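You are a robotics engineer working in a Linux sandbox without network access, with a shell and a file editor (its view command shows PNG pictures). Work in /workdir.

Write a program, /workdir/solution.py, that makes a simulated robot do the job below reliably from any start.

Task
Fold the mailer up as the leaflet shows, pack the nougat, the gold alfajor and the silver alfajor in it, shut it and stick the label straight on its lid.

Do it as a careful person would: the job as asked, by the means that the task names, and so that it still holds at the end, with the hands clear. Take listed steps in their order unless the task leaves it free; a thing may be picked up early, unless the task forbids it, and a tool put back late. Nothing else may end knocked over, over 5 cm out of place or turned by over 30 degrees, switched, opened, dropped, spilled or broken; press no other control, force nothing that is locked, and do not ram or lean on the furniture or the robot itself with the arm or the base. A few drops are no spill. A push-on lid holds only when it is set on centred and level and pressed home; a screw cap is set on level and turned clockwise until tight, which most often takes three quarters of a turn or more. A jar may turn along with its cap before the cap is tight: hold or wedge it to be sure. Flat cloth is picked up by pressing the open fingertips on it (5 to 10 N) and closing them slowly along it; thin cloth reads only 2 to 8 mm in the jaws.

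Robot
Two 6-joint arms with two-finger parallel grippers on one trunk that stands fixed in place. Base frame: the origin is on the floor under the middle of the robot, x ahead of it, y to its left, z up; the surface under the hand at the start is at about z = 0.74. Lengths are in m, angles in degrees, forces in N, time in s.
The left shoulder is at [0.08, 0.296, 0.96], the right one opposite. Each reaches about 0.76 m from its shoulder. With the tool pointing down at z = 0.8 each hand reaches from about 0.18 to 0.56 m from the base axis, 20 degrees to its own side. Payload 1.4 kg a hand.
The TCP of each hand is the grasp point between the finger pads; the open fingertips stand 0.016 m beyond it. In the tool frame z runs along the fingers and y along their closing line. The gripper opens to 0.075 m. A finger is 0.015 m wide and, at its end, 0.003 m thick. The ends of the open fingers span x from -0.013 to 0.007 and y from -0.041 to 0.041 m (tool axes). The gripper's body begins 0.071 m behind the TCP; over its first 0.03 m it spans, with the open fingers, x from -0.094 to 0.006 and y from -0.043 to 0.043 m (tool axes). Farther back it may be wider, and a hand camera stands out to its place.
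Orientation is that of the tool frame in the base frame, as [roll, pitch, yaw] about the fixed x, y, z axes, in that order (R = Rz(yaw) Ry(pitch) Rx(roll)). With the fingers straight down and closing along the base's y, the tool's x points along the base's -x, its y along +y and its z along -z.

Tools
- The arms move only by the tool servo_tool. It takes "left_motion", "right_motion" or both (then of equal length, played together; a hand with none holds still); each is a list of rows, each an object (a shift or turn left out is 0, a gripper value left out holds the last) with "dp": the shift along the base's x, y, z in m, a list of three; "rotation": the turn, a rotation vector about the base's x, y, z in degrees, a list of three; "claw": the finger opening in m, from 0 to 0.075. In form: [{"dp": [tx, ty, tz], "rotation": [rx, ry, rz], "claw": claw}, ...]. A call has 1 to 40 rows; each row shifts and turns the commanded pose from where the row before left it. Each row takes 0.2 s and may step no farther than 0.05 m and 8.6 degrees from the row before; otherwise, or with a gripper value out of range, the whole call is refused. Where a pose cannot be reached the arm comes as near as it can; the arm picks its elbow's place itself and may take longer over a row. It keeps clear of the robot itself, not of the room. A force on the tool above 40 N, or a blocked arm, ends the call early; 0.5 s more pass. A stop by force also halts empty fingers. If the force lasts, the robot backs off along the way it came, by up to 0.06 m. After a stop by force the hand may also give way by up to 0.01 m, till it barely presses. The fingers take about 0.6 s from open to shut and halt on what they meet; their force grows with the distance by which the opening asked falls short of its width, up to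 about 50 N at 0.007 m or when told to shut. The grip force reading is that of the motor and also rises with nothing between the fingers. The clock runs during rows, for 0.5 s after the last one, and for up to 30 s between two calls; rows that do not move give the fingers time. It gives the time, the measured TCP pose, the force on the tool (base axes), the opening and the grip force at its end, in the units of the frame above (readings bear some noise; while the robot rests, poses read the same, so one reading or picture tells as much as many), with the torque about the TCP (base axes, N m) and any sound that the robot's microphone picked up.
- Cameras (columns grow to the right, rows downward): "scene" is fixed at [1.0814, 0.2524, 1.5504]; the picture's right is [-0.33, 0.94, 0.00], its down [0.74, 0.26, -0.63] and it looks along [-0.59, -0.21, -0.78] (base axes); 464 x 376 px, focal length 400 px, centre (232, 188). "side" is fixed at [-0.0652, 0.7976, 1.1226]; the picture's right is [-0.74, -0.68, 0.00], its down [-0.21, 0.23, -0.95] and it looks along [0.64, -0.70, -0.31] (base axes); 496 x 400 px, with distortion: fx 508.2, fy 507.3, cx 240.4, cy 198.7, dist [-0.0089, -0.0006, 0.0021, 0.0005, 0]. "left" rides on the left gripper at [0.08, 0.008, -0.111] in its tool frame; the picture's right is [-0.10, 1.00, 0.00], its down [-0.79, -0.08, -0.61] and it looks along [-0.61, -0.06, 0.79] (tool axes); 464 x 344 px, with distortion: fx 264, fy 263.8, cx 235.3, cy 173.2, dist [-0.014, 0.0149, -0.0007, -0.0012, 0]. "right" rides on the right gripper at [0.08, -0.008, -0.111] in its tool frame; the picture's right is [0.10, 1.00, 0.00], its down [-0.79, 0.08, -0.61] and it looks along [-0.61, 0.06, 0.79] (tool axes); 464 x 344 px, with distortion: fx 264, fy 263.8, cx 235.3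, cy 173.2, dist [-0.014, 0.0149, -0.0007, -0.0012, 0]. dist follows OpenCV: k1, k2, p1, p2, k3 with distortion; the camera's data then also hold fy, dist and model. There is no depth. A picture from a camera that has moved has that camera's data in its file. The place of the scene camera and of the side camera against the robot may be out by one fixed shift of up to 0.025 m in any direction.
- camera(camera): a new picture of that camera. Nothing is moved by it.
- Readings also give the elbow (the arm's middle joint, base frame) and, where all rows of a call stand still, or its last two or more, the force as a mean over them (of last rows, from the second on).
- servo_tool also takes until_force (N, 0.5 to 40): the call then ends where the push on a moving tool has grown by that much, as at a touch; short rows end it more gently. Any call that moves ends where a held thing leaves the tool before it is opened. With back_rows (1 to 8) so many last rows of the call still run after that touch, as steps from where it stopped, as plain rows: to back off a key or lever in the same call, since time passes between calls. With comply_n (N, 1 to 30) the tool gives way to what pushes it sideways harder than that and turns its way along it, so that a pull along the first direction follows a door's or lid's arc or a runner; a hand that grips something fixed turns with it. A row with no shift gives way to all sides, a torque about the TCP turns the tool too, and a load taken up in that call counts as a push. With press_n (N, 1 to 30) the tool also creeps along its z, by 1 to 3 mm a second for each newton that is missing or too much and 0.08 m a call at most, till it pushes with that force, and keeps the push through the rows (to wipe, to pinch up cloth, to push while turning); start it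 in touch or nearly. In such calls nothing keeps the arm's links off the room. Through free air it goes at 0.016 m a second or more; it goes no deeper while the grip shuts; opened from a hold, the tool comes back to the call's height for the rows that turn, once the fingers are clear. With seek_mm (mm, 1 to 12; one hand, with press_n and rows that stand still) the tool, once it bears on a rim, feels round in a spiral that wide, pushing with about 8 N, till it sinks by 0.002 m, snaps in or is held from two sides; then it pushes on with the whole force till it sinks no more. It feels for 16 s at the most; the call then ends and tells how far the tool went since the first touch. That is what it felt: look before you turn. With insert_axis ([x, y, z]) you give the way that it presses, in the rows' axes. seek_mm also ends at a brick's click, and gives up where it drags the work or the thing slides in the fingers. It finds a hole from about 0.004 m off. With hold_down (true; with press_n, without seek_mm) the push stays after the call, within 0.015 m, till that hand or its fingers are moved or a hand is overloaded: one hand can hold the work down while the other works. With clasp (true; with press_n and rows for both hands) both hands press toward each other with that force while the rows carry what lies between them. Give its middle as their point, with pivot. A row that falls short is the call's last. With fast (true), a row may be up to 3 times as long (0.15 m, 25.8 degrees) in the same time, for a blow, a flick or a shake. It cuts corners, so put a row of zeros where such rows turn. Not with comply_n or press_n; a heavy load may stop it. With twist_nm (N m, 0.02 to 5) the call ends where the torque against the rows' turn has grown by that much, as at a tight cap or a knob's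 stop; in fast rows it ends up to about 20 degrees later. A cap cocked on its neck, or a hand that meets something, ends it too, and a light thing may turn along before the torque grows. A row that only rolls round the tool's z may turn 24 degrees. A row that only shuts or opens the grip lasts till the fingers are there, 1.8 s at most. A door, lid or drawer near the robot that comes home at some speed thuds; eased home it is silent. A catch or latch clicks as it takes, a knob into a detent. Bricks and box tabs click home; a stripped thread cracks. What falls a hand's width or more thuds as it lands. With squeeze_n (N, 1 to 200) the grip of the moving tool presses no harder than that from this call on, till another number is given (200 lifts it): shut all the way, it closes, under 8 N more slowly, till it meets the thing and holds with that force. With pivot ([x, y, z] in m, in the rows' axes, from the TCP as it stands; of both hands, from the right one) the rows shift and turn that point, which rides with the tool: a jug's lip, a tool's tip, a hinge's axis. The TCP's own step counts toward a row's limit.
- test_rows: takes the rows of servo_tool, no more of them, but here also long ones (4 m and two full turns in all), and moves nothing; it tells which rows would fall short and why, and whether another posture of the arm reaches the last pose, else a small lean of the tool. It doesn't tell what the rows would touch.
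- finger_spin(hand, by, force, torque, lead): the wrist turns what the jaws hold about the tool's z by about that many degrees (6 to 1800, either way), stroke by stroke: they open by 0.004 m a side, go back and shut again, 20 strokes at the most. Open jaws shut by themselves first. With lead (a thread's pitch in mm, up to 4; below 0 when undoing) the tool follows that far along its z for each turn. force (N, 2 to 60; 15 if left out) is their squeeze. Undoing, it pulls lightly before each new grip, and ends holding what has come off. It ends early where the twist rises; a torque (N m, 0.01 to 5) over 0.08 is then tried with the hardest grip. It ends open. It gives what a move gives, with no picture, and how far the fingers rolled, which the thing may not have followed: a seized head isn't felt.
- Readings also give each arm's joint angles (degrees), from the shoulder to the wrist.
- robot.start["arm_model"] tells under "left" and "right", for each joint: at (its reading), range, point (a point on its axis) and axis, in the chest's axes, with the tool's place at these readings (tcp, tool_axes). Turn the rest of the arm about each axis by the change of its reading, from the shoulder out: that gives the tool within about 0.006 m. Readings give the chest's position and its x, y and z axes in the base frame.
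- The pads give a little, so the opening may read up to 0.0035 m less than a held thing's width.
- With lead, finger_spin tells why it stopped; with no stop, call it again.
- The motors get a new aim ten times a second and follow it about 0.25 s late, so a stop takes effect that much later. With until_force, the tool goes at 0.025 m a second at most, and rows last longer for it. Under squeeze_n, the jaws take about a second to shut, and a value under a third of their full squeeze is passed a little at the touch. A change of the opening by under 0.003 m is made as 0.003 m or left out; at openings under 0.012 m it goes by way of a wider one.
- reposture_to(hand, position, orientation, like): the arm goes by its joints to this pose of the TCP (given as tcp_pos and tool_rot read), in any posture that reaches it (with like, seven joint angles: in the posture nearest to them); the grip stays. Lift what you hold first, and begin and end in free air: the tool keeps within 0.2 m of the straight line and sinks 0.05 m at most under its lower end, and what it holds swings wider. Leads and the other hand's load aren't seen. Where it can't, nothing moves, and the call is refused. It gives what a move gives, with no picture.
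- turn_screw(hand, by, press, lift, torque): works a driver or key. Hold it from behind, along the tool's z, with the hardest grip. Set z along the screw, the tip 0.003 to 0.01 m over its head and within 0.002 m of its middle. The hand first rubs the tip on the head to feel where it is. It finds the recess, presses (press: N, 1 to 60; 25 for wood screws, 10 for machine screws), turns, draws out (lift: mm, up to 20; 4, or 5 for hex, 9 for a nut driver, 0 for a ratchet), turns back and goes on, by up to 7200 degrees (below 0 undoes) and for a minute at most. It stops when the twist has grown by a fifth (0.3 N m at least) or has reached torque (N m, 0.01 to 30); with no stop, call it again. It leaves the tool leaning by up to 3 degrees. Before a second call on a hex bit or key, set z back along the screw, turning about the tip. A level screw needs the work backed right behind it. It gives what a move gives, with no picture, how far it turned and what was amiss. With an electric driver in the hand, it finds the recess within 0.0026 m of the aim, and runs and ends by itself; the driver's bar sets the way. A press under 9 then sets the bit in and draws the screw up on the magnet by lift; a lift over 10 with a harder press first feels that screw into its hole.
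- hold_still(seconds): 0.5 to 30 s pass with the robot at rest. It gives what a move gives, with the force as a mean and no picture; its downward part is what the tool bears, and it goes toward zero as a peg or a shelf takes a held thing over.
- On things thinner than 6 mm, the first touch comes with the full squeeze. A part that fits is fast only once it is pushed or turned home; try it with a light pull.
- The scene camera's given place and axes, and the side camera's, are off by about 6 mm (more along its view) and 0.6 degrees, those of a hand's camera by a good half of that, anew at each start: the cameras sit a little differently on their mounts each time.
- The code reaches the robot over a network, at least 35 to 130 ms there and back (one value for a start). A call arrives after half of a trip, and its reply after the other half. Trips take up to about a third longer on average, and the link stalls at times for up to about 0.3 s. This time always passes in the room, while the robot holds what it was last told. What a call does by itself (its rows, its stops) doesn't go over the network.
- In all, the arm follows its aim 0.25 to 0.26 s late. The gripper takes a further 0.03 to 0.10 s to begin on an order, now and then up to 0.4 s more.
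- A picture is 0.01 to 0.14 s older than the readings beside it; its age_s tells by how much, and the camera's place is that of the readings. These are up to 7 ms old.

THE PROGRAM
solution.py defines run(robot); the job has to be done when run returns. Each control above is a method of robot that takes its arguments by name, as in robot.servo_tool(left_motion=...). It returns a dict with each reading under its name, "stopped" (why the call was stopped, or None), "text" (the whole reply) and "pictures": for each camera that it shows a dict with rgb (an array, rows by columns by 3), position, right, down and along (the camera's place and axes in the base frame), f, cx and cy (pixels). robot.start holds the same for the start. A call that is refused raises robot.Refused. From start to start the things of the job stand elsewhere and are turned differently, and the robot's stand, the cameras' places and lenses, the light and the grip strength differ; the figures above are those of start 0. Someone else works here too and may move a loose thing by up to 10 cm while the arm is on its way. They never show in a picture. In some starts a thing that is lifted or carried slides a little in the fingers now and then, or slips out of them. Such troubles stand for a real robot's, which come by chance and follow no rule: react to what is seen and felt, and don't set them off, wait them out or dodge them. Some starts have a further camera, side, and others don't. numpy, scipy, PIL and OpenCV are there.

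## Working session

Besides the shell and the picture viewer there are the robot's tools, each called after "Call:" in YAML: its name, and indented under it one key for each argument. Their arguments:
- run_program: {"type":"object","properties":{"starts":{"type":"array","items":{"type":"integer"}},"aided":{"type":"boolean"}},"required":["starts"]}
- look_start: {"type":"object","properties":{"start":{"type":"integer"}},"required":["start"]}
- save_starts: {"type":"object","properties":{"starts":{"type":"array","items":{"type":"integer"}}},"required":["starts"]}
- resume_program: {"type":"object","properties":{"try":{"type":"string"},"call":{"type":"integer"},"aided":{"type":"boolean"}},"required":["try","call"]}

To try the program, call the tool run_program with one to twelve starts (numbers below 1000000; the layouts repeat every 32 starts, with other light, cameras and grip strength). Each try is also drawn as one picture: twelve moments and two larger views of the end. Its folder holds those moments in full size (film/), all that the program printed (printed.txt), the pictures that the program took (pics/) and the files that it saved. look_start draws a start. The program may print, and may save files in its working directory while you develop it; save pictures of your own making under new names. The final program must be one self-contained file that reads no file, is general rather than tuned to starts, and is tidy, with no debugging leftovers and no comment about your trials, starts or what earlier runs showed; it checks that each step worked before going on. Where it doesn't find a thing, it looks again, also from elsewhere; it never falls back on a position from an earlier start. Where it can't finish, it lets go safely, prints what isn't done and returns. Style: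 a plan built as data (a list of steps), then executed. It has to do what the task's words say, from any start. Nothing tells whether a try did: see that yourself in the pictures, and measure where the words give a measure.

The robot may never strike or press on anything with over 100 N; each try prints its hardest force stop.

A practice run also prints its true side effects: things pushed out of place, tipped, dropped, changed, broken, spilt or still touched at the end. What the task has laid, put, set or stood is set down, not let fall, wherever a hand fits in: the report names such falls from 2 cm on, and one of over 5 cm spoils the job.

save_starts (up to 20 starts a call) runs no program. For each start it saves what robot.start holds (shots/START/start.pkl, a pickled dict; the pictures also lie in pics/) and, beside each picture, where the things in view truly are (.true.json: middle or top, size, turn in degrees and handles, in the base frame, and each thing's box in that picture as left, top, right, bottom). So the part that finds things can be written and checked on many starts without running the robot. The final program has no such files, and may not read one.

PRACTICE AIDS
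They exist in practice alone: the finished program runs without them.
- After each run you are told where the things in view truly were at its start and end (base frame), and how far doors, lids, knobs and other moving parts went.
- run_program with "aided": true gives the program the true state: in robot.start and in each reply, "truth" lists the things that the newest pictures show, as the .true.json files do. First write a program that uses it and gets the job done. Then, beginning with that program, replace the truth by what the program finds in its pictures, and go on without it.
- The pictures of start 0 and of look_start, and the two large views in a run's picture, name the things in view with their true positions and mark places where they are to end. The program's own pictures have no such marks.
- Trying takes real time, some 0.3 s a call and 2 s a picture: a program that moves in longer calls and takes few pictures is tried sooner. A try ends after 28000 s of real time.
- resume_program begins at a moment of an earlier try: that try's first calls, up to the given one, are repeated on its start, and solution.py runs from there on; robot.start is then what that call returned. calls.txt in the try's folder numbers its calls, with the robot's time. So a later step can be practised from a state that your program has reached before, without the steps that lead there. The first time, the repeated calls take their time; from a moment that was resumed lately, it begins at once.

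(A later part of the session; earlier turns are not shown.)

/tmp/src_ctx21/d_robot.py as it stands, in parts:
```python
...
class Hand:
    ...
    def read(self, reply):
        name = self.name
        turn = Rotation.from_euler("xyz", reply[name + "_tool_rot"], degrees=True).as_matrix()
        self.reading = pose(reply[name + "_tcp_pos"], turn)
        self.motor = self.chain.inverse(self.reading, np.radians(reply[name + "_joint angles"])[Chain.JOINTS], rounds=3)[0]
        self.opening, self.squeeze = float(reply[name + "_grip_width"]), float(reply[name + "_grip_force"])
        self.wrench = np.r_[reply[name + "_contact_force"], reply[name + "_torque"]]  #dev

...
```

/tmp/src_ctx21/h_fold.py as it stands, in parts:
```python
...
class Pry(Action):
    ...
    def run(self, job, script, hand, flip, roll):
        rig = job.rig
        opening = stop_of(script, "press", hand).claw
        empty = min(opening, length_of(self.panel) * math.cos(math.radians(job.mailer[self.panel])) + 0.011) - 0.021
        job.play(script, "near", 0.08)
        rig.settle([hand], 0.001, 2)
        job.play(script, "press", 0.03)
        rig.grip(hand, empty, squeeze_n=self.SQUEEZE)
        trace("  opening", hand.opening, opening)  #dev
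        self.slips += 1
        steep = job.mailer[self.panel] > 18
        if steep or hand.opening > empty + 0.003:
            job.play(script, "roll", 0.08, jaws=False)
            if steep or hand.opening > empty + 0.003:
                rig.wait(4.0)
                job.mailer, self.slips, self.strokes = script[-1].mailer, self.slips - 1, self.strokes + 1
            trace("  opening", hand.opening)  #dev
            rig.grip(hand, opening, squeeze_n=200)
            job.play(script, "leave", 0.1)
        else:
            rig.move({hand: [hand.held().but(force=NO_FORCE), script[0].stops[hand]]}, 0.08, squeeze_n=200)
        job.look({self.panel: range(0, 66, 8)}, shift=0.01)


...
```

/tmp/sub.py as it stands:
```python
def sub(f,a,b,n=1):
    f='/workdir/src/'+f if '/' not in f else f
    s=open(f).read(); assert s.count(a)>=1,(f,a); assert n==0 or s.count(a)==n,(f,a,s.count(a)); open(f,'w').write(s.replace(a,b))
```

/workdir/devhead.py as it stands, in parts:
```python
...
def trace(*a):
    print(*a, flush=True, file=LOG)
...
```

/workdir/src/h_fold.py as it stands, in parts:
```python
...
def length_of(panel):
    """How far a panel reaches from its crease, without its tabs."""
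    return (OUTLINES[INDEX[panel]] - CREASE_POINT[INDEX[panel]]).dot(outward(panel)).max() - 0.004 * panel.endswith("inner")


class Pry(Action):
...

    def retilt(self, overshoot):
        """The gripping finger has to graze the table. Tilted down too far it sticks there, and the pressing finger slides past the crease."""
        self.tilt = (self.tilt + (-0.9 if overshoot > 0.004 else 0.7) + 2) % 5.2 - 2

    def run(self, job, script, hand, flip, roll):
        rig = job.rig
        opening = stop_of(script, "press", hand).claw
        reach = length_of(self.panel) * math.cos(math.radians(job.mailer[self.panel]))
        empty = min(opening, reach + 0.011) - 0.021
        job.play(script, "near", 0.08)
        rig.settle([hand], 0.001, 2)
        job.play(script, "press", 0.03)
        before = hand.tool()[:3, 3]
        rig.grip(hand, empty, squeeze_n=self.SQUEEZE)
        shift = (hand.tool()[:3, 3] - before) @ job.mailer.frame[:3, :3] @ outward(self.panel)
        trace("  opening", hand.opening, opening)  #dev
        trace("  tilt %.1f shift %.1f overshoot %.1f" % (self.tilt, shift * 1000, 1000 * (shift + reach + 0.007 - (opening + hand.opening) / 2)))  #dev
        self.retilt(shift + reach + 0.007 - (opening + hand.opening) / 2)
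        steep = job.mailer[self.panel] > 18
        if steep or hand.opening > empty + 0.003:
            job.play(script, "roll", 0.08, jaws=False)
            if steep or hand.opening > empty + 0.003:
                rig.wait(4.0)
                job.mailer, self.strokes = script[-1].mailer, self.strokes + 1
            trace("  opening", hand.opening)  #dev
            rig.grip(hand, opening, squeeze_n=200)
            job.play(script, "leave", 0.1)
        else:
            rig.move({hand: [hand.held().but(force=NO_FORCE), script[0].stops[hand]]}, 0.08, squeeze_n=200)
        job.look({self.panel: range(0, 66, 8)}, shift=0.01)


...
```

```bash
cd /workdir; python3 - <<'E'
exec(open('/tmp/sub.py').read())
sub('h_fold.py','''    def retilt(self, overshoot):
        """The gripping finger has to graze the table. Tilted down too far it sticks there, and the pressing finger slides past the crease."""
        self.tilt = (self.tilt + (-0.9 if overshoot > 0.004 else 0.7) + 2) % 5.2 - 2
''','''    def retilt(self, slid):
        """The gripping finger has to graze the table. Tilted down too far it sticks there, and the pressing finger slides instead."""
        self.tilt = (self.tilt + (-0.9 if slid > 0.009 else 0.7) + 1.5) % 5.0 - 1.5
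''')
sub('h_fold.py','''        reach = length_of(self.panel) * math.cos(math.radians(job.mailer[self.panel]))
        empty = min(opening, reach + 0.011) - 0.021
''','''        empty = min(opening, length_of(self.panel) * math.cos(math.radians(job.mailer[self.panel])) + 0.011) - 0.021
''')
sub('h_fold.py','''        trace("  tilt %.1f shift %.1f overshoot %.1f" % (self.tilt, shift * 1000, 1000 * (shift + reach + 0.007 - (opening + hand.opening) / 2)))  #dev
        self.retilt(shift + reach + 0.007 - (opening + hand.opening) / 2)
''','''        trace("  tilt %.1f slid %.1f" % (self.tilt, 1000 * (shift + (opening - hand.opening) / 2)))  #dev
        self.retilt(shift + (opening - hand.opening) / 2)
''')
E
sed -n '/^class Pry/,/^def pinching/p' src/h_fold.py | tail -42; grep -n "^1[23][0-9]\|^14[0-9]" runs/085_start1027/calls.txt | sed -n 8,28p | cut -c1-160; ls runs/085_start1027 runs/085_start1027/pics | head -30
```

```text
        down, left = stop(0, opening), mailer.folded({self.panel: set_after(begin + roll)})
        off = stop(roll, opening).but(force=NO_FORCE)
        wide = stop(0, min(0.075, opening + 0.014 * (begin > 12))).but(force=NO_FORCE)
        return [Moment("start", mailer, {hand: wide.but(EZ * 0.045, touch=(self.panel,))}), Moment("near", mailer, {hand: wide.but(EZ * 0.007)}),
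                Moment("press", mailer, {hand: down.but(force=NO_FORCE)}), Moment("press", mailer, {hand: down}),
                *(Moment("roll", mailer.folded({self.panel: begin + angle}), {hand: stop(angle, opening - spare - 0.002)}) for angle in np.linspace(0, roll, 6)[1:]),
                Moment("leave", left, {hand: off}), Moment("leave", left, {hand: off.but(EZ * 0.012)}),
                *(Moment("leave", left, {hand: stop(angle, opening).but(EZ * up, force=NO_FORCE)}) for angle, up in ((roll / 2, 0.05), (0, 0.075)))]

    def retilt(self, slid):
        """The gripping finger has to graze the table. Tilted down too far it sticks there, and the pressing finger slides instead."""
        self.tilt = (self.tilt + (-0.9 if slid > 0.009 else 0.7) + 1.5) % 5.0 - 1.5

    def run(self, job, script, hand, flip, roll):
        rig = job.rig
        opening = stop_of(script, "press", hand).claw
        empty = min(opening, length_of(self.panel) * math.cos(math.radians(job.mailer[self.panel])) + 0.011) - 0.021
        job.play(script, "near", 0.08)
        rig.settle([hand], 0.001, 2)
        job.play(script, "press", 0.03)
        before = hand.tool()[:3, 3]
        rig.grip(hand, empty, squeeze_n=self.SQUEEZE)
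        shift = (hand.tool()[:3, 3] - before) @ job.mailer.frame[:3, :3] @ outward(self.panel)
        trace("  opening", hand.opening, opening)  #dev
        trace("  tilt %.1f slid %.1f" % (self.tilt, 1000 * (shift + (opening - hand.opening) / 2)))  #dev
        self.retilt(shift + (opening - hand.opening) / 2)
        steep = job.mailer[self.panel] > 18
        if steep or hand.opening > empty + 0.003:
            job.play(script, "roll", 0.08, jaws=False)
            if steep or hand.opening > empty + 0.003:
                rig.wait(4.0)
                job.mailer, self.strokes = script[-1].mailer, self.strokes + 1
            trace("  opening", hand.opening)  #dev
            rig.grip(hand, opening, squeeze_n=200)
            job.play(script, "leave", 0.1)
        else:
            rig.move({hand: [hand.held().but(force=NO_FORCE), script[0].stops[hand]]}, 0.08, squeeze_n=200)
        job.look({self.panel: range(0, 66, 8)}, shift=0.01)


def pinching(shape, panel, u, v, aim, flip):
127:127 230.6 s camera
128:128 230.7 s camera
129:129 231.5 s test_rows
130:130 232.4 s servo_tool
131:131 233.2 s reposture_to
132:132 233.9 s reposture_to
133:133 234.0 s test_rows
134:134 235.4 s servo_tool
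135:135 235.4 s camera
136:136 235.5 s camera
137:137 235.6 s camera
138:138 237.7 s servo_tool
139:139 238.7 s servo_tool
140:140 239.7 s servo_tool
141:141 241.7 s servo_tool
142:142 247.6 s servo_tool
143:143 251.8 s servo_tool
144:144 253.2 s servo_tool
145:145 257.9 s servo_tool
146:146 258.8 s reposture_to
147:147 259.5 s reposture_to
runs/085_start1027:
calls.txt
film
film.png
log.txt
pics
printed.txt
solution.py
state_1.pkl
state_10.pkl
state_11.pkl
state_2.pkl
state_3.pkl
state_4.pkl
state_5.pkl
state_6.pkl
state_7.pkl
state_8.pkl
state_9.pkl

runs/085_start1027/pics:
000_left.json
000_left.png
000_right.json
000_right.png
000_scene.json
000_scene.png
000_side.json
000_side.png
001_scene.json
```

```bash
cd /workdir; sed -n 1,262p src/d_robot.py
```

```text
# ---------------------------------------------------------------- the robot

TIP = 0.016
FRICTION = np.radians([0.41, 0.32, 0.48, 1.0, 0.92, 0.93])
FRICTION_PER_LOAD = np.radians([0, 0.14, 0.13, 0.14, 0, 0])
SCATTER = np.radians([0.12, 0.2, 0.3, 0.3, 0.15, 0.15])
BACKLASH = np.radians([0.13, 0.10, 0.06, 0.17, 0.12, 0.14])
STIFFNESS = vec(80, 80, 80, 10, 10, 10)
ROW_TIME = 0.2


class Unfinished(Exception):
    """A step could not be done."""


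class Stop:
    """A point of a hand's path: its pose, its jaw opening, the force that it exerts at a spot of the tool,
    and what its fingers may touch. The pose may be an array of candidates."""

    def __init__(self, tool, claw=None, force=(0, 0, 0), touch=(), spot=(0, 0, TIP)):
        self.tool, self.claw, self.force, self.touch, self.spot = tool, claw, np.asarray(force, float), touch, spot

    def load(self):
        return np.r_[self.force, self.spot]

    def but(self, shift=(0, 0, 0), **changes):
        other = copy.copy(self)
        other.__dict__.update(changes)
        other.tool = pose(other.tool[..., :3, 3] + shift, other.tool[..., :3, :3])
        return other

    def carried(self, motion):
        return self.but(tool=motion @ self.tool)

    def back(self, distance):
        """Drawn back along the fingers, without force."""
        return self.but(self.tool[..., :3, 2] * -np.asarray(distance)[..., None], force=np.zeros(3))


class Hand:
    """One arm: what its motors read, where it was told to be, and where its tool truly is."""

    def __init__(self, name, start):
        self.name, self.side = name, SIDES[name]
        self.chain = Chain(start["arm_model"][name], np.array(start["chest position"]))
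        self.offset = np.zeros(6)
        self.lean = np.zeros(6)
        self.habit = np.tile([1.0, 0.0], (6, 1))
        self.habit_doubt = np.tile(np.diag([0.15, math.radians(0.25)]) ** 2, (6, 1, 1))
        self.calibrated, self.adrift, self.carries, self.grip = False, False, None, None
        self.read(start)
        self.aim = self.reading.copy()
        self.goal = self.tool()
        self.claw, self.load, self.touch = self.opening, np.zeros(6), ()
        self.mount = self.nominal_mount = inv(self.reading) @ View(start["pictures"][name]).given

    def read(self, reply):
        name = self.name
        turn = Rotation.from_euler("xyz", reply[name + "_tool_rot"], degrees=True).as_matrix()
        self.reading = pose(reply[name + "_tcp_pos"], turn)
        self.motor = self.chain.inverse(self.reading, np.radians(reply[name + "_joint angles"])[Chain.JOINTS], rounds=3)[0]
        self.opening, self.squeeze = float(reply[name + "_grip_width"]), float(reply[name + "_grip_force"])
        self.wrench = np.r_[reply[name + "_contact_force"], reply[name + "_torque"]]  #dev

    def joints(self):
        return self.motor + self.offset - BACKLASH * self.lean

    def tool(self):
        return self.chain.forward(self.joints())

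    def limits(self, spare=0.0):
        low = self.chain.low + self.offset + 0.035
        low[2] = max(low[2], math.radians(21))
        return low + spare, self.chain.high + self.offset - 0.035 - spare

    def solve(self, target, seed=None, spare=0.0):
        """True joint angles for a pose, and by how much it is missed; spare keeps them off their limits."""
        limits = self.limits(spare)
        return self.chain.inverse(target, np.clip(self.chain.postures(target)[0], *limits) if seed is None else seed, limits)

    def band(self, q):
        return FRICTION + FRICTION_PER_LOAD * np.abs(self.chain.load(q))

    def lead(self, q, lean):
        """How far a command has to be ahead of the motors to keep them going that way."""
        return self.habit[:, 0] * self.band(q) * lean + self.habit[:, 1]

    def asked(self):
        return self.chain.inverse(self.aim, self.motor)[0]

    def learn(self, moved):
        """Adapts the friction's size and bias to how far the joints trail after a move through free air."""
        miss = self.asked() - self.motor - self.lead(self.motor, self.lean)
        for j, band in enumerate(self.band(self.motor)):
            if moved[j] and abs(miss[j]) < 0.02:
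                slope = vec(band * self.lean[j], 1)
                spread = self.habit_doubt[j] @ slope
                gain = spread / (slope @ spread + SCATTER[j] ** 2)
                self.habit[j] += gain * miss[j]
                self.habit_doubt[j] -= 0.9 * np.outer(gain, spread)

    def held(self):
        """The stop at which the hand was last told to stay."""
        return Stop(self.goal, self.claw, self.load[:3], self.touch, self.load[3:])

    def command(self, q, lean, load):
        """The pose to ask for, so that the joints rest at q when they come from the side of lean and exert the load."""
        jac, tool = self.chain.jacobian(q)
        torques = jac.T @ np.r_[load[:3], np.cross(tool[:3, :3] @ load[3:], load[:3])]
        wanted = q - self.offset + BACKLASH * lean + self.lead(q, lean) + torques / STIFFNESS
        return self.chain.forward(np.clip(wanted, self.chain.low + 0.006, self.chain.high - 0.006))

    def push(self):
        """The force that the tool exerts, as far as the joints' lag shows it while they move."""
        torque = STIFFNESS * (self.asked() - self.motor - self.lead(self.motor, self.lean))
        weight = 1 / (STIFFNESS * SCATTER)
        return np.linalg.lstsq(self.chain.jacobian(self.motor)[0][:3].T * weight[:, None], torque * weight, rcond=None)[0]


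def between(a, b, share):
    return nudge(a, gap(a, b) * share)


def row_of(step):
    return {"dp": step[:3].tolist(), "rotation": np.degrees(step[3:]).tolist()}


class Rig:
    """Moves the hands along paths of true tool poses and takes pictures whose poses are corrected."""

    def __init__(self, robot):
        self.robot = robot
        self.hands = {name: Hand(name, robot.start) for name in SIDES}
        self.left, self.right = self.hands["left"], self.hands["right"]
        self.fixed = [name for name in ("scene", "side") if name in robot.start["pictures"]]
        self.fixed_pose = {}
        self.card_green = {}
        self.clicks = 0
        self.reply = robot.start  #dev

    def take(self, reply):
        self.reply = reply  #dev
        self.clicks += sum(line.count("click") for line in reply["text"].split("\n") if line.startswith("heard"))
        for hand in self.hands.values():
            hand.read(reply)
        return reply

    def play(self, commands, claws=None, **options):
        """Sends commanded poses, one a row, as many for each hand. Tells whether all rows ran."""
        rows = {hand: [] for hand in commands}
        last = {hand: hand.aim for hand in commands}
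        for k in range(len(next(iter(commands.values())))):
            steps = {hand: gap(last[hand], poses[k]) for hand, poses in commands.items()}
            parts = int(max(max(np.linalg.norm(d[:3]) / 0.048, np.linalg.norm(d[3:]) / 0.145) for d in steps.values())) + 1
            for hand, d in steps.items():
                for _ in range(parts):
                    row = row_of(d / parts)
                    if claws and hand in claws:
                        hand.claw = row["claw"] = float(np.clip(claws[hand][k], 0, 0.075))
                    rows[hand].append(row)
                last[hand] = commands[hand][k]
        count = len(next(iter(rows.values())))
        for first in range(0, count, 40):
            motions = {hand.name + "_motion": part[first:first + 40] for hand, part in rows.items()}
            reply = self.take(self.robot.servo_tool(**motions, **options))
            if reply["stopped"] or "out of reach" in reply["text"]:
                trace("cut short", reply["stopped"], [line for line in reply["text"].split("\n") if "reach" in line])  #dev
                self.recover(commands)
                return False
        for hand in commands:
            hand.aim = last[hand]
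        return True

    def allows(self, hand, commands):
        """Whether the robot finds that these commanded poses keep clear of itself."""
        poses = [hand.aim] + commands[::-(len(commands) // 40 + 1)][::-1]
        reply = self.robot.test_rows(**{hand.name + "_motion": [row_of(gap(*pair)) for pair in zip(poses, poses[1:])]})
        return "would meet" not in reply["text"]

    def anchor(self, hand):
        """Commands the pose where the hand is, so that its aim is known again."""
        hand.aim, hand.goal, hand.load = hand.reading.copy(), hand.tool(), np.zeros(6)
        turn = Rotation.from_matrix(hand.aim[:3, :3]).as_euler("xyz", degrees=True)
        try:
            self.take(self.robot.reposture_to(hand=hand.name, position=hand.aim[:3, 3].tolist(), orientation=turn.tolist()))
            hand.adrift = False
        except self.robot.Refused:
            trace("anchor refused")  #dev
            hand.adrift = True

    def recover(self, moved):
        """A call that ends early resets the aims of both hands. A hand that was only bearing down takes up its load again."""
        for hand in self.hands.values():
            held = hand.held()
            self.anchor(hand)
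            if hand not in moved and held.force.any():
                self.move({hand: held}, 0.05, jaws=False)

    def follow(self, tracks, rest=1, jaws=True, probe=False, **options):
        """Runs tracks of rows (true joint angles, opening, load), leading each joint by its friction; with probe, only if the robot allows."""
        commands, claws = {}, {}
        for hand, track in tracks.items():
            track = track + track[-1:] * rest
            lean, before, commands[hand] = hand.lean.copy(), hand.joints(), []
            for q, _, load in track:
                moving = np.abs(q - before) > 0.002
                lean = np.where(moving, np.sign(q - before), lean)
                before = np.where(moving, q, before)
                commands[hand].append(hand.command(q, lean, load))
            if probe and not self.allows(hand, commands[hand]):
                return False
            claws[hand] = [claw for _, claw, _ in track]
            hand.lean, hand.goal, hand.load = lean, hand.chain.forward(track[-1][0]), track[-1][2]
        return self.play(commands, claws if jaws else None, **options)

    def move(self, paths, speed=0.12, free=False, again=0, **options):
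        """Takes each hand through its stops: on straight lines, or by its joints where free.
        If the robot cuts that short, it is taken up so many times again from where the hands have got to."""
        paths = {hand: path if isinstance(path, list) else [path] for hand, path in paths.items()}
        legs, leg_of_row = max(len(path) for path in paths.values()), []
        tracks = {hand: [] for hand in paths}
        at = {}
        for hand in paths:
            begin = hand.held() if hand.load[:3].any() else Stop(hand.tool(), hand.claw)
            at[hand] = (begin, hand.solve(begin.tool, hand.joints())[0])
        for leg in range(legs):
            ends, count = {}, 1
            for hand, path in paths.items():
                (begin, q), end = at[hand], path[min(leg, len(path) - 1)]
                q_end = hand.solve(end.tool, None if free else q)[0]
                miss = np.linalg.norm(gap(hand.chain.forward(q_end), end.tool) * (1, 1, 1, 0.1, 0.1, 0.1))  #dev
                if miss > 0.002:  #dev
                    trace("miss", hand.name, round(miss, 4), np.degrees(q_end).round())  #dev
                ends[hand] = (end.but(claw=begin.claw if end.claw is None else end.claw), q_end)
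                way = gap(begin.tool, end.tool)
                way = max(np.linalg.norm(way[:3]), 0.2 * np.linalg.norm(way[3:]), 0.2 * np.abs(q_end - q).max())
                count = max(count, math.ceil(way / (speed * ROW_TIME)), math.ceil(np.linalg.norm(end.force - begin.force) / 4))
            shares = np.arange(1, count + 1) / count
            if leg == legs - 1 and speed > 0.05:
                shares = np.r_[shares[:-1], 1 - 0.45 / count, 1 - 0.12 / count, 1]
            leg_of_row += [leg] * len(shares)
            for hand in paths:
                (begin, q), (end, q_end) = at[hand], ends[hand]
                for share in shares:
                    q = at[hand][1] + (q_end - at[hand][1]) * share if free else hand.solve(between(begin.tool, end.tool, share), q)[0]
                    claw = begin.claw + (end.claw - begin.claw) * (np.clip(2.5 * share - 1, 0, 1) if free else share)
                    tracks[hand].append((q, claw, begin.load() + (end.load() - begin.load()) * share))
                at[hand] = (end, q)
        for hand, path in paths.items():
            hand.touch = path[-1].touch
        done = self.follow(tracks, **options)
        if done and free:
            for hand, track in tracks.items():
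                hand.learn(np.abs(track[-1][0] - track[-6:][0][0]) > 0.03)
        if done or not again:
            return done
        leg = leg_of_row[np.argmin(sum(np.linalg.norm([q - hand.joints() for q, _, _ in track], axis=1) for hand, track in tracks.items()))]
        trace("  again from leg", leg, "of", legs)  #dev
        return self.move({hand: path[min(leg, len(path) - 1):] for hand, path in paths.items()}, speed, free, again - 1, **options)
```

```bash
cd /workdir; ./final.sh; cp solution.py /tmp/final_v2.py; cp -r src /tmp/src_v2; python3 -c "import ast;ast.parse(open('solution.py').read())"; grep -n "trace\|#dev" solution.py | head
```

```text
undefined set()
unused []
unread attrs []
2931 lines False
41:    return cv2.Rodrigues(np.ascontiguousarray(r))[0].ravel() if np.trace(r) < 2.99 else \
```

Call:
run_program:
  starts: [1035,1036,1037,1038,1039,1040,1041,1042,1043,1052,1059,1062]

```text
start 1035: the program ran to its end; ended at 1465 s after 807 calls; force stops 1, the hardest at 40 N; side effects: none; picture: runs/086_start1035/film.png
truly, at the start (base frame, m): mailer middle [0.356, -0.028, 0.741], turned -77.0 degrees; nougat middle [0.56, 0.235, 0.748], turned 66.0 degrees; mailer inside top [0.36, -0.027, 0.743], turned -77.0 degrees; gold alfajor middle [0.24, -0.184, 0.749], turned -53.0 degrees; silver alfajor middle [0.288, -0.279, 0.749], turned 40.0 degrees; label middle [0.423, -0.317, 0.815], turned -81.0 degrees; mailer left front ear middle [0.246, 0.052, 0.741], turned to -0.0 degrees (shut 90.0, open 0.0); mailer left outer wall middle [0.329, 0.089, 0.741], turned to 0.0 degrees (shut 90.0, open 0.0); mailer front wall middle [0.269, -0.049, 0.741], turned to 0.0 degrees (shut 90.0, open 0.0); mailer left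 wall top middle [0.319, 0.127, 0.741], turned to 0.0 degrees (shut 90.0, open 0.0); mailer left inner wall middle [0.31, 0.165, 0.741], turned to 0.0 degrees (shut 90.0, open 0.0); mailer left back ear middle [0.419, 0.094, 0.741], turned to 0.0 degrees (shut 90.0, open 0.0); mailer right front ear middle [0.294, -0.15, 0.741], turned to -0.0 degrees (shut 90.0, open 0.0); mailer right inner wall middle [0.403, -0.222, 0.741], turned to -0.0 degrees (shut 90.0, open 0.0); mailer right wall top middle [0.394, -0.184, 0.742], turned to -0.0 degrees (shut 90.0, open 0.0); label feeder middle [0.463, -0.311, 0.777], turned -81.0 degrees
truly, at the end (base frame, m): mailer middle [0.433, -0.014, 0.741], turned -100.0 degrees; nougat middle [0.43, -0.052, 0.751], turned -13.0 degrees; mailer inside top [0.437, -0.014, 0.743], turned -100.0 degrees; gold alfajor middle [0.437, 0.008, 0.752], turned -150.0 degrees; silver alfajor middle [0.434, 0.007, 0.77], turned 105.0 degrees; label middle [0.427, -0.028, 0.814], turned -100.0 degrees; label feeder middle [0.463, -0.311, 0.777], turned -81.0 degrees; mailer right wall top middle [0.419, -0.093, 0.815], turned to 89.2 degrees (shut 90.0, open 0.0); mailer left wall top middle [0.446, 0.065, 0.815], turned to 89.7 degrees (shut 90.0, open 0.0); mailer left front ear middle [0.416, 0.07, 0.777], turned to 89.5 degrees (shut 90.0, open 0.0); mailer right front ear middle [0.389, -0.088, 0.777], turned to 89.5 degrees (shut 90.0, open 0.0); mailer right outer wall middle [0.419, -0.096, 0.778], turned to 89.6 degrees (shut 90.0, open 0.0); mailer left outer wall middle [0.447, 0.069, 0.778], turned to 89.6 degrees (shut 90.0, open 0.0); mailer left inner wall middle [0.446, 0.062, 0.779], turned to 89.7 degrees (shut 90.0,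 open 0.0); mailer left lid wing middle [0.447, 0.057, 0.785], turned to 89.2 degrees (shut 90.0, open 0.0); mailer right inner wall middle [0.42, -0.089, 0.779], turned to 90.2 degrees (shut 90.0, open 0.0)
truly, parts that move: mailer left front ear turns from 90 (shut) to 0 (open) degrees: -0 at the start, -6.4 to 140.3 on the way, 89.5 at the end; mailer left outer wall turns from 90 (shut) to 0 (open) degrees: 0 at the start, 0 to 90.3 on the way, 89.6 at the end; mailer front wall turns from 90 (shut) to 0 (open) degrees: 0 at the start, -0.1 to 139.3 on the way, 89.3 at the end; mailer left wall top turns from 90 (shut) to 0 (open) degrees: 0 at the start, -0.2 to 99.3 on the way, 89.7 at the end; mailer left inner wall turns from 90 (shut) to 0 (open) degrees: 0 at the start, -0.1 to 109.3 on the way, 89.7 at the end; mailer left back ear turns from 90 (shut) to 0 (open) degrees: 0 at the start, 0 to 142.6 on the way, 89.5 at the end; mailer right front ear turns from 90 (shut) to 0 (open) degrees: -0 at the start, -6.4 to 140.4 on the way, 89.5 at the end; mailer right inner wall turns from 90 (shut) to 0 (open) degrees: -0 at the start, -0 to 117.4 on the way, 90.2 at the end

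start 1036: the program ran to its end; ended at 484 s after 271 calls; force stops 0; side effects: none; picture: runs/086_start1036/film.png
truly, at the start (base frame, m): mailer middle [0.449, 0.216, 0.741], turned -83.0 degrees; nougat middle [0.664, 0.409, 0.748], turned -147.0 degrees; mailer inside top [0.453, 0.217, 0.743], turned -83.0 degrees; gold alfajor middle [0.392, -0.115, 0.749], turned 49.0 degrees; silver alfajor middle [0.335, -0.265, 0.749], turned -153.0 degrees; label middle [0.475, -0.126, 0.815], turned -78.0 degrees; mailer front wall middle [0.36, 0.205, 0.741], turned to -0.0 degrees (shut 90.0, open 0.0); mailer left front ear middle [0.348, 0.308, 0.741], turned to -0.0 degrees (shut 90.0, open 0.0); label feeder middle [0.515, -0.118, 0.777], turned -78.0 degrees; mailer right inner wall middle [0.475, 0.019, 0.741], turned to 0.0 degrees (shut 90.0, open 0.0); mailer right front ear middle [0.374, 0.102, 0.741], turned to -0.0 degrees (shut 90.0, open 0.0); mailer right wall top middle [0.47, 0.058, 0.741], turned to 0.0 degrees (shut 90.0, open 0.0); mailer left outer wall middle [0.434, 0.335, 0.741], turned to -0.0 degrees (shut 90.0, open 0.0); mailer left wall top middle [0.429, 0.375, 0.741], turned to 0.0 degrees (shut 90.0, open 0.0); mailer right outer wall middle [0.465, 0.097, 0.741], turned to -0.0 degrees (shut 90.0, open 0.0); mailer left inner wall middle [0.424, 0.414, 0.741], turned to 0.0 degrees (shut 90.0, open 0.0)
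truly, at the end (base frame, m): mailer middle [0.397, 0.21, 0.742], turned -84.0 degrees; nougat middle [0.664, 0.409, 0.748], turned -147.0 degrees; mailer inside top [0.401, 0.21, 0.743], turned -84.0 degrees; gold alfajor middle [0.392, -0.115, 0.749], turned 49.0 degrees; silver alfajor middle [0.335, -0.265, 0.749], turned -153.0 degrees; label middle [0.475, -0.126, 0.815], turned -78.0 degrees; mailer left front ear middle [0.309, 0.305, 0.767], turned to 0.5 degrees (shut 90.0, open 0.0); mailer left wall top middle [0.381, 0.369, 0.742], turned to -0.0 degrees (shut 90.0, open 0.0); mailer left outer wall middle [0.385, 0.329, 0.742], turned to 0.0 degrees (shut 90.0, open 0.0); mailer front wall middle [0.319, 0.202, 0.768], turned to 47.3 degrees (shut 90.0, open 0.0); mailer left inner wall middle [0.377, 0.408, 0.742], turned to -0.0 degrees (shut 90.0, open 0.0); mailer left back ear middle [0.477, 0.302, 0.765], turned to 82.6 degrees (shut 90.0, open 0.0); steel spout middle [0.291, -0.575, 0.764], turned -90.0 degrees; soda charger middle [0.4, -0.555, 0.78], turned -90.0 degrees; mailer right front ear middle [0.331, 0.098, 0.767], turned to 0.1 degrees (shut 90.0, open 0.0); white filler sleeve middle [0.4, -0.61, 0.779], turned -90.0 degrees
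truly, parts that move: mailer front wall turns from 90 (shut) to 0 (open) degrees: -0 at the start, -0 to 86.6 on the way, 47.3 at the end; mailer left front ear turns from 90 (shut) to 0 (open) degrees: -0 at the start, -0 to 0.5 on the way, 0.5 at the end; mailer right inner wall turns from 90 (shut) to 0 (open) degrees: 0 at the start, 0 to 0 on the way, -0 at the end; mailer right front ear turns from 90 (shut) to 0 (open) degrees: -0 at the start, -0 to 0.1 on the way, 0.1 at the end; mailer right wall top turns from 90 (shut) to 0 (open) degrees: 0 at the start, 0 to 0 on the way, -0 at the end; mailer left outer wall turns from 90 (shut) to 0 (open) degrees: -0 at the start, -0 to 0.6 on the way, 0 at the end; mailer left wall top turns from 90 (shut) to 0 (open) degrees: 0 at the start, -0.1 to 0 on the way, -0 at the end; mailer right outer wall turns from 90 (shut) to 0 (open) degrees: -0 at the start, -0 to 0.1 on the way, 0 at the end
Stopped, as the hands cannot get at it. Not done: fold the front wall up; turn its ears in; fold the back wall up and roll the right side wall in; roll the left side wall in; bring the box before the robot; pack the nougat; pack the gold alfajor; pack the silver alfajor; crease the flap; crease the wings; lead the wings and the flap into the box and shut the lid; lay the label on the lid; press the label on.

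start 1037: the program ran to its end; ended at 1275 s after 662 calls; force stops 0; side effects: none; picture: runs/086_start1037/film.png
truly, at the start (base frame, m): mailer middle [0.411, 0.157, 0.741], turned -82.0 degrees; nougat middle [0.734, 0.351, 0.748], turned -145.0 degrees; mailer inside top [0.414, 0.157, 0.743], turned -82.0 degrees; gold alfajor middle [0.411, -0.157, 0.749], turned 151.0 degrees; silver alfajor middle [0.381, -0.282, 0.749], turned -17.0 degrees; label middle [0.508, -0.173, 0.815], turned -72.0 degrees; mailer front wall middle [0.321, 0.144, 0.741], turned to -0.0 degrees (shut 90.0, open 0.0); mailer right front ear middle [0.337, 0.041, 0.741], turned to -0.0 degrees (shut 90.0, open 0.0); mailer left front ear middle [0.308, 0.247, 0.741], turned to -0.0 degrees (shut 90.0, open 0.0); mailer right outer wall middle [0.428, 0.038, 0.741], turned to -0.0 degrees (shut 90.0, open 0.0); mailer left outer wall middle [0.393, 0.276, 0.741], turned to -0.0 degrees (shut 90.0, open 0.0); steel spout middle [0.341, -0.575, 0.764], turned -90.0 degrees; mailer right wall top middle [0.433, -0.001, 0.741], turned to 0.0 degrees (shut 90.0, open 0.0); mailer left wall top middle [0.388, 0.315, 0.741], turned to 0.0 degrees (shut 90.0, open 0.0); mailer back wall middle [0.5, 0.17, 0.741], turned to -0.0 degrees (shut 90.0, open 0.0); soda charger middle [0.45, -0.555, 0.78], turned -90.0 degrees
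truly, at the end (base frame, m): mailer middle [0.431, -0.001, 0.741], turned -94.0 degrees; nougat middle [0.427, -0.04, 0.751], turned 170.0 degrees; mailer inside top [0.435, -0.002, 0.743], turned -94.0 degrees; gold alfajor middle [0.44, 0.018, 0.752], turned 138.0 degrees; silver alfajor middle [0.438, 0.02, 0.77], turned -50.0 degrees; label middle [0.431, -0.017, 0.814], turned -95.0 degrees; steel spout middle [0.341, -0.575, 0.764], turned -90.0 degrees; soda charger middle [0.45, -0.555, 0.78], turned -90.0 degrees; mailer left wall top middle [0.437, 0.079, 0.815], turned to 89.7 degrees (shut 90.0, open 0.0); mailer right wall top middle [0.426, -0.081, 0.815], turned to 88.0 degrees (shut 90.0, open 0.0); white filler sleeve middle [0.45, -0.61, 0.779], turned -90.0 degrees; red trigger middle [0.375, -0.645, 0.769], turned -90.0 degrees; dip tube middle [0.45, -0.665, 0.839], turned -90.0 degrees; mailer left front ear middle [0.406, 0.081, 0.777], turned to 89.5 degrees (shut 90.0, open 0.0); drying block middle [0.405, -0.61, 0.76], turned -90.0 degrees; mailer right front ear middle [0.396, -0.079, 0.777], turned to 89.5 degrees (shut 90.0, open 0.0)
truly, parts that move: mailer front wall turns from 90 (shut) to 0 (open) degrees: -0 at the start, -0 to 136.9 on the way, 89.3 at the end; mailer right front ear turns from 90 (shut) to 0 (open) degrees: -0 at the start, -2.9 to 140.7 on the way, 89.5 at the end; mailer left front ear turns from 90 (shut) to 0 (open) degrees: -0 at the start, -2.7 to 141.1 on the way, 89.5 at the end; mailer right outer wall turns from 90 (shut) to 0 (open) degrees: -0 at the start, -1.9 to 90.3 on the way, 89.6 at the end; mailer left outer wall turns from 90 (shut) to 0 (open) degrees: -0 at the start, -0.8 to 90.3 on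 the way, 89.6 at the end; mailer right wall top turns from 90 (shut) to 0 (open) degrees: 0 at the start, -0.5 to 91.8 on the way, 88 at the end; mailer left wall top turns from 90 (shut) to 0 (open) degrees: 0 at the start, 0 to 99.1 on the way, 89.7 at the end; mailer back wall turns from 90 (shut) to 0 (open) degrees: -0 at the start, -0.5 to 91 on the way, 91 at the end

start 1038: the program ran to its end; ended at 1298 s after 694 calls; force stops 1, the hardest at 40 N; side effects: none; picture: runs/086_start1038/film.png
truly, at the start (base frame, m): mailer middle [0.456, 0.097, 0.741], turned -85.0 degrees; nougat middle [0.643, 0.29, 0.748], turned -30.0 degrees; mailer inside top [0.46, 0.097, 0.743], turned -85.0 degrees; gold alfajor middle [0.465, -0.243, 0.749], turned -52.0 degrees; silver alfajor middle [0.514, -0.333, 0.749], turned 104.0 degrees; label middle [0.549, -0.16, 0.815], turned -93.0 degrees; mailer front wall middle [0.366, 0.089, 0.741], turned to -0.0 degrees (shut 90.0, open 0.0); mailer left front ear middle [0.358, 0.193, 0.741], turned to -0.0 degrees (shut 90.0, open 0.0); mailer right front ear middle [0.376, -0.015, 0.741], turned to -0.0 degrees (shut 90.0, open 0.0); mailer left outer wall middle [0.445, 0.216, 0.741], turned to -0.0 degrees (shut 90.0, open 0.0); steel spout middle [0.341, -0.675, 0.764], turned -90.0 degrees; mailer left wall top middle [0.442, 0.256, 0.741], turned to 0.0 degrees (shut 90.0, open 0.0); mailer left inner wall middle [0.439, 0.295, 0.741], turned to 0.0 degrees (shut 90.0, open 0.0); mailer right outer wall middle [0.466, -0.023, 0.741], turned to -0.0 degrees (shut 90.0, open 0.0); soda charger middle [0.45, -0.655, 0.78], turned -90.0 degrees; mailer back wall middle [0.546, 0.104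, 0.741], turned to -0.0 degrees (shut 90.0, open 0.0)
truly, at the end (base frame, m): mailer middle [0.439, -0.008, 0.741], turned -92.0 degrees; nougat middle [0.441, -0.048, 0.751], turned -6.0 degrees; mailer inside top [0.443, -0.008, 0.743], turned -92.0 degrees; gold alfajor middle [0.449, 0.014, 0.752], turned -88.0 degrees; silver alfajor middle [0.448, 0.014, 0.77], turned 107.0 degrees; label middle [0.44, -0.026, 0.814], turned -93.0 degrees; mailer left wall top middle [0.443, 0.072, 0.815], turned to 90.1 degrees (shut 90.0, open 0.0); mailer right wall top middle [0.436, -0.088, 0.815], turned to 87.4 degrees (shut 90.0, open 0.0); mailer left front ear middle [0.412, 0.073, 0.777], turned to 89.5 degrees (shut 90.0, open 0.0); mailer right front ear middle [0.406, -0.087, 0.777], turned to 89.5 degrees (shut 90.0, open 0.0); mailer left outer wall middle [0.443, 0.076, 0.778], turned to 89.6 degrees (shut 90.0, open 0.0); mailer right outer wall middle [0.436, -0.091, 0.778], turned to 89.6 degrees (shut 90.0, open 0.0); mailer left inner wall middle [0.443, 0.068, 0.779], turned to 89.3 degrees (shut 90.0, open 0.0); steel spout middle [0.341, -0.675, 0.764], turned -90.0 degrees; mailer left lid wing middle [0.445, 0.064, 0.785], turned to 89.2 degrees (shut 90.0, open 0.0); mailer right inner wall middle [0.436, -0.084, 0.779], turned to 92.0 degrees (shut 90.0, open 0.0)
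truly, parts that move: mailer front wall turns from 90 (shut) to 0 (open) degrees: -0 at the start, -0.3 to 137.8 on the way, 89.3 at the end; mailer left front ear turns from 90 (shut) to 0 (open) degrees: -0 at the start, -3.9 to 140.5 on the way, 89.5 at the end; mailer right front ear turns from 90 (shut) to 0 (open) degrees: -0 at the start, -4 to 140.5 on the way, 89.5 at the end; mailer left outer wall turns from 90 (shut) to 0 (open) degrees: -0 at the start, -0.8 to 90.3 on the way, 89.6 at the end; mailer left wall top turns from 90 (shut) to 0 (open) degrees: 0 at the start, 0 to 98.2 on the way, 90.1 at the end; mailer left inner wall turns from 90 (shut) to 0 (open) degrees: 0 at the start, 0 to 109.4 on the way, 89.3 at the end; mailer right outer wall turns from 90 (shut) to 0 (open) degrees: -0 at the start, -3.4 to 90.4 on the way, 89.6 at the end; mailer back wall turns from 90 (shut) to 0 (open) degrees: -0 at the start, -0.4 to 91 on the way, 91 at the end

start 1039: the program ran to its end; ended at 1478 s after 817 calls; force stops 0; side effects: none; picture: runs/086_start1039/film.png
truly, at the start (base frame, m): mailer middle [0.405, 0.019, 0.741], turned -84.0 degrees; nougat middle [0.775, 0.18, 0.748], turned -40.0 degrees; mailer inside top [0.409, 0.019, 0.743], turned -84.0 degrees; gold alfajor middle [0.608, -0.183, 0.749], turned 140.0 degrees; silver alfajor middle [0.307, -0.215, 0.749], turned -130.0 degrees; label middle [0.499, -0.353, 0.815], turned -71.0 degrees; mailer left front ear middle [0.305, 0.113, 0.741], turned to -0.0 degrees (shut 90.0, open 0.0); mailer left outer wall middle [0.392, 0.138, 0.741], turned to -0.0 degrees (shut 90.0, open 0.0); mailer left wall top middle [0.388, 0.178, 0.741], turned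 to 0.0 degrees (shut 90.0, open 0.0); mailer right inner wall middle [0.425, -0.179, 0.741], turned to 0.0 degrees (shut 90.0, open 0.0); mailer front wall middle [0.315, 0.01, 0.741], turned to -0.0 degrees (shut 90.0, open 0.0); mailer left inner wall middle [0.384, 0.217, 0.741], turned to 0.0 degrees (shut 90.0, open 0.0); mailer right wall top middle [0.421, -0.14, 0.741], turned to 0.0 degrees (shut 90.0, open 0.0); label feeder middle [0.538, -0.34, 0.777], turned -71.0 degrees; mailer right outer wall middle [0.417, -0.1, 0.741], turned to -0.0 degrees (shut 90.0, open 0.0); mailer right front ear middle [0.327, -0.094, 0.741], turned to -0.0 degrees (shut 90.0, open 0.0)
truly, at the end (base frame, m): mailer middle [0.428, -0.001, 0.741], turned -95.0 degrees; nougat middle [0.424, -0.035, 0.751], turned -10.0 degrees; mailer inside top [0.432, -0.001, 0.743], turned -95.0 degrees; gold alfajor middle [0.427, 0.026, 0.752], turned 100.0 degrees; silver alfajor middle [0.434, 0.024, 0.77], turned 122.0 degrees; label middle [0.425, -0.018, 0.814], turned -94.0 degrees; label feeder middle [0.538, -0.34, 0.777], turned -71.0 degrees; mailer left wall top middle [0.435, 0.079, 0.815], turned to 89.0 degrees (shut 90.0, open 0.0); mailer right wall top middle [0.42, -0.081, 0.815], turned to 87.5 degrees (shut 90.0, open 0.0); mailer left front ear middle [0.405, 0.082, 0.777], turned to 89.5 degrees (shut 90.0, open 0.0); mailer right front ear middle [0.39, -0.078, 0.777], turned to 89.5 degrees (shut 90.0, open 0.0); mailer left outer wall middle [0.436, 0.082, 0.778], turned to 89.6 degrees (shut 90.0, open 0.0); mailer right outer wall middle [0.42, -0.084, 0.778], turned to 89.6 degrees (shut 90.0, open 0.0); mailer left inner wall middle [0.435, 0.075, 0.779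], turned to 90.5 degrees (shut 90.0, open 0.0); mailer left lid wing middle [0.437, 0.071, 0.785], turned to 89.2 degrees (shut 90.0, open 0.0); mailer right inner wall middle [0.421, -0.077, 0.779], turned to 91.9 degrees (shut 90.0, open 0.0)
truly, parts that move: mailer left front ear turns from 90 (shut) to 0 (open) degrees: -0 at the start, -2.8 to 140.8 on the way, 89.5 at the end; mailer left outer wall turns from 90 (shut) to 0 (open) degrees: -0 at the start, -0 to 90 on the way, 89.6 at the end; mailer left wall top turns from 90 (shut) to 0 (open) degrees: 0 at the start, -0.1 to 98.4 on the way, 89 at the end; mailer right inner wall turns from 90 (shut) to 0 (open) degrees: 0 at the start, 0 to 121.5 on the way, 91.9 at the end; mailer front wall turns from 90 (shut) to 0 (open) degrees: -0 at the start, -0 to 136.9 on the way, 89.3 at the end; mailer left inner wall turns from 90 (shut) to 0 (open) degrees: 0 at the start, -0.1 to 111.1 on the way, 90.5 at the end; mailer right wall top turns from 90 (shut) to 0 (open) degrees: 0 at the start, -0.3 to 91.2 on the way, 87.5 at the end; mailer right outer wall turns from 90 (shut) to 0 (open) degrees: -0 at the start, -2.7 to 90.4 on the way, 89.6 at the end

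start 1040: the program ran to its end; ended at 1353 s after 749 calls; force stops 0; side effects: none; picture: runs/086_start1040/film.png
truly, at the start (base frame, m): mailer middle [0.42, -0.027, 0.741], turned -73.0 degrees; nougat middle [0.719, 0.182, 0.748], turned 73.0 degrees; mailer inside top [0.424, -0.026, 0.743], turned -73.0 degrees; gold alfajor middle [0.473, -0.493, 0.749], turned 174.0 degrees; silver alfajor middle [0.399, -0.361, 0.749], turned -24.0 degrees; label middle [0.495, -0.312, 0.815], turned -113.0 degrees; steel spout middle [0.341, -0.775, 0.764], turned -90.0 degrees; soda charger middle [0.45, -0.755, 0.78], turned -90.0 degrees; mailer left inner wall middle [0.361, 0.163, 0.741], turned to 0.0 degrees (shut 90.0, open 0.0); red trigger middle [0.375, -0.845, 0.769], turned -90.0 degrees; white filler sleeve middle [0.45, -0.81, 0.779], turned -90.0 degrees; drying block middle [0.405, -0.81, 0.76], turned -90.0 degrees; mailer left wall top middle [0.373, 0.126, 0.741], turned to 0.0 degrees (shut 90.0, open 0.0); dip tube middle [0.45, -0.865, 0.839], turned -90.0 degrees; mailer left outer wall middle [0.384, 0.088, 0.741], turned to -0.0 degrees (shut 90.0, open 0.0); mailer left back ear middle [0.474, 0.099, 0.741], turned to 0.0 degrees (shut 90.0, open 0.0)
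truly, at the end (base frame, m): mailer middle [0.423, 0.018, 0.741], turned -91.0 degrees; nougat middle [0.425, -0.023, 0.751], turned -179.0 degrees; mailer inside top [0.427, 0.018, 0.743], turned -91.0 degrees; gold alfajor middle [0.425, 0.038, 0.752], turned 130.0 degrees; silver alfajor middle [0.427, 0.041, 0.77], turned -50.0 degrees; label middle [0.429, -0.001, 0.814], turned -92.0 degrees; label feeder middle [0.532, -0.328, 0.777], turned -113.0 degrees; mailer left wall top middle [0.424, 0.098, 0.814], turned to 90.4 degrees (shut 90.0, open 0.0); mailer left front ear middle [0.393, 0.098, 0.777], turned to 89.5 degrees (shut 90.0, open 0.0); mailer right wall top middle [0.422, -0.063, 0.815], turned to 88.8 degrees (shut 90.0, open 0.0); mailer left outer wall middle [0.424, 0.101, 0.778], turned to 89.6 degrees (shut 90.0, open 0.0); mailer left inner wall middle [0.424, 0.094, 0.779], turned to 89.1 degrees (shut 90.0, open 0.0); mailer left lid wing middle [0.426, 0.09, 0.785], turned to 89.2 degrees (shut 90.0, open 0.0); mailer right front ear middle [0.392, -0.062, 0.777], turned to 89.5 degrees (shut 90.0, open 0.0); mailer right outer wall middle [0.422, -0.066, 0.778], turned to 89.6 degrees (shut 90.0, open 0.0); mailer left back ear middle [0.453, 0.097, 0.776], turned to 89.5 degrees (shut 90.0, open 0.0)
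truly, parts that move: mailer left inner wall turns from 90 (shut) to 0 (open) degrees: 0 at the start, -0.1 to 109.8 on the way, 89.1 at the end; mailer left wall top turns from 90 (shut) to 0 (open) degrees: 0 at the start, -0.1 to 99 on the way, 90.4 at the end; mailer left outer wall turns from 90 (shut) to 0 (open) degrees: -0 at the start, -0.7 to 90.3 on the way, 89.6 at the end; mailer left back ear turns from 90 (shut) to 0 (open) degrees: 0 at the start, 0 to 140.7 on the way, 89.5 at the end; mailer right front ear turns from 90 (shut) to 0 (open) degrees: -0 at the start, -6.3 to 141.2 on the way, 89.5 at the end; mailer right inner wall turns from 90 (shut) to 0 (open) degrees: 0 at the start, -0.1 to 112.1 on the way, 90.6 at the end; mailer right wall top turns from 90 (shut) to 0 (open) degrees: 0 at the start, -0.5 to 91.5 on the way, 88.8 at the end; mailer right outer wall turns from 90 (shut) to 0 (open) degrees: -0 at the start, -1 to 90.3 on the way, 89.6 at the end

start 1041: the program ran to its end; ended at 1576 s after 845 calls; force stops 0; side effects: none; picture: runs/086_start1041/film.png
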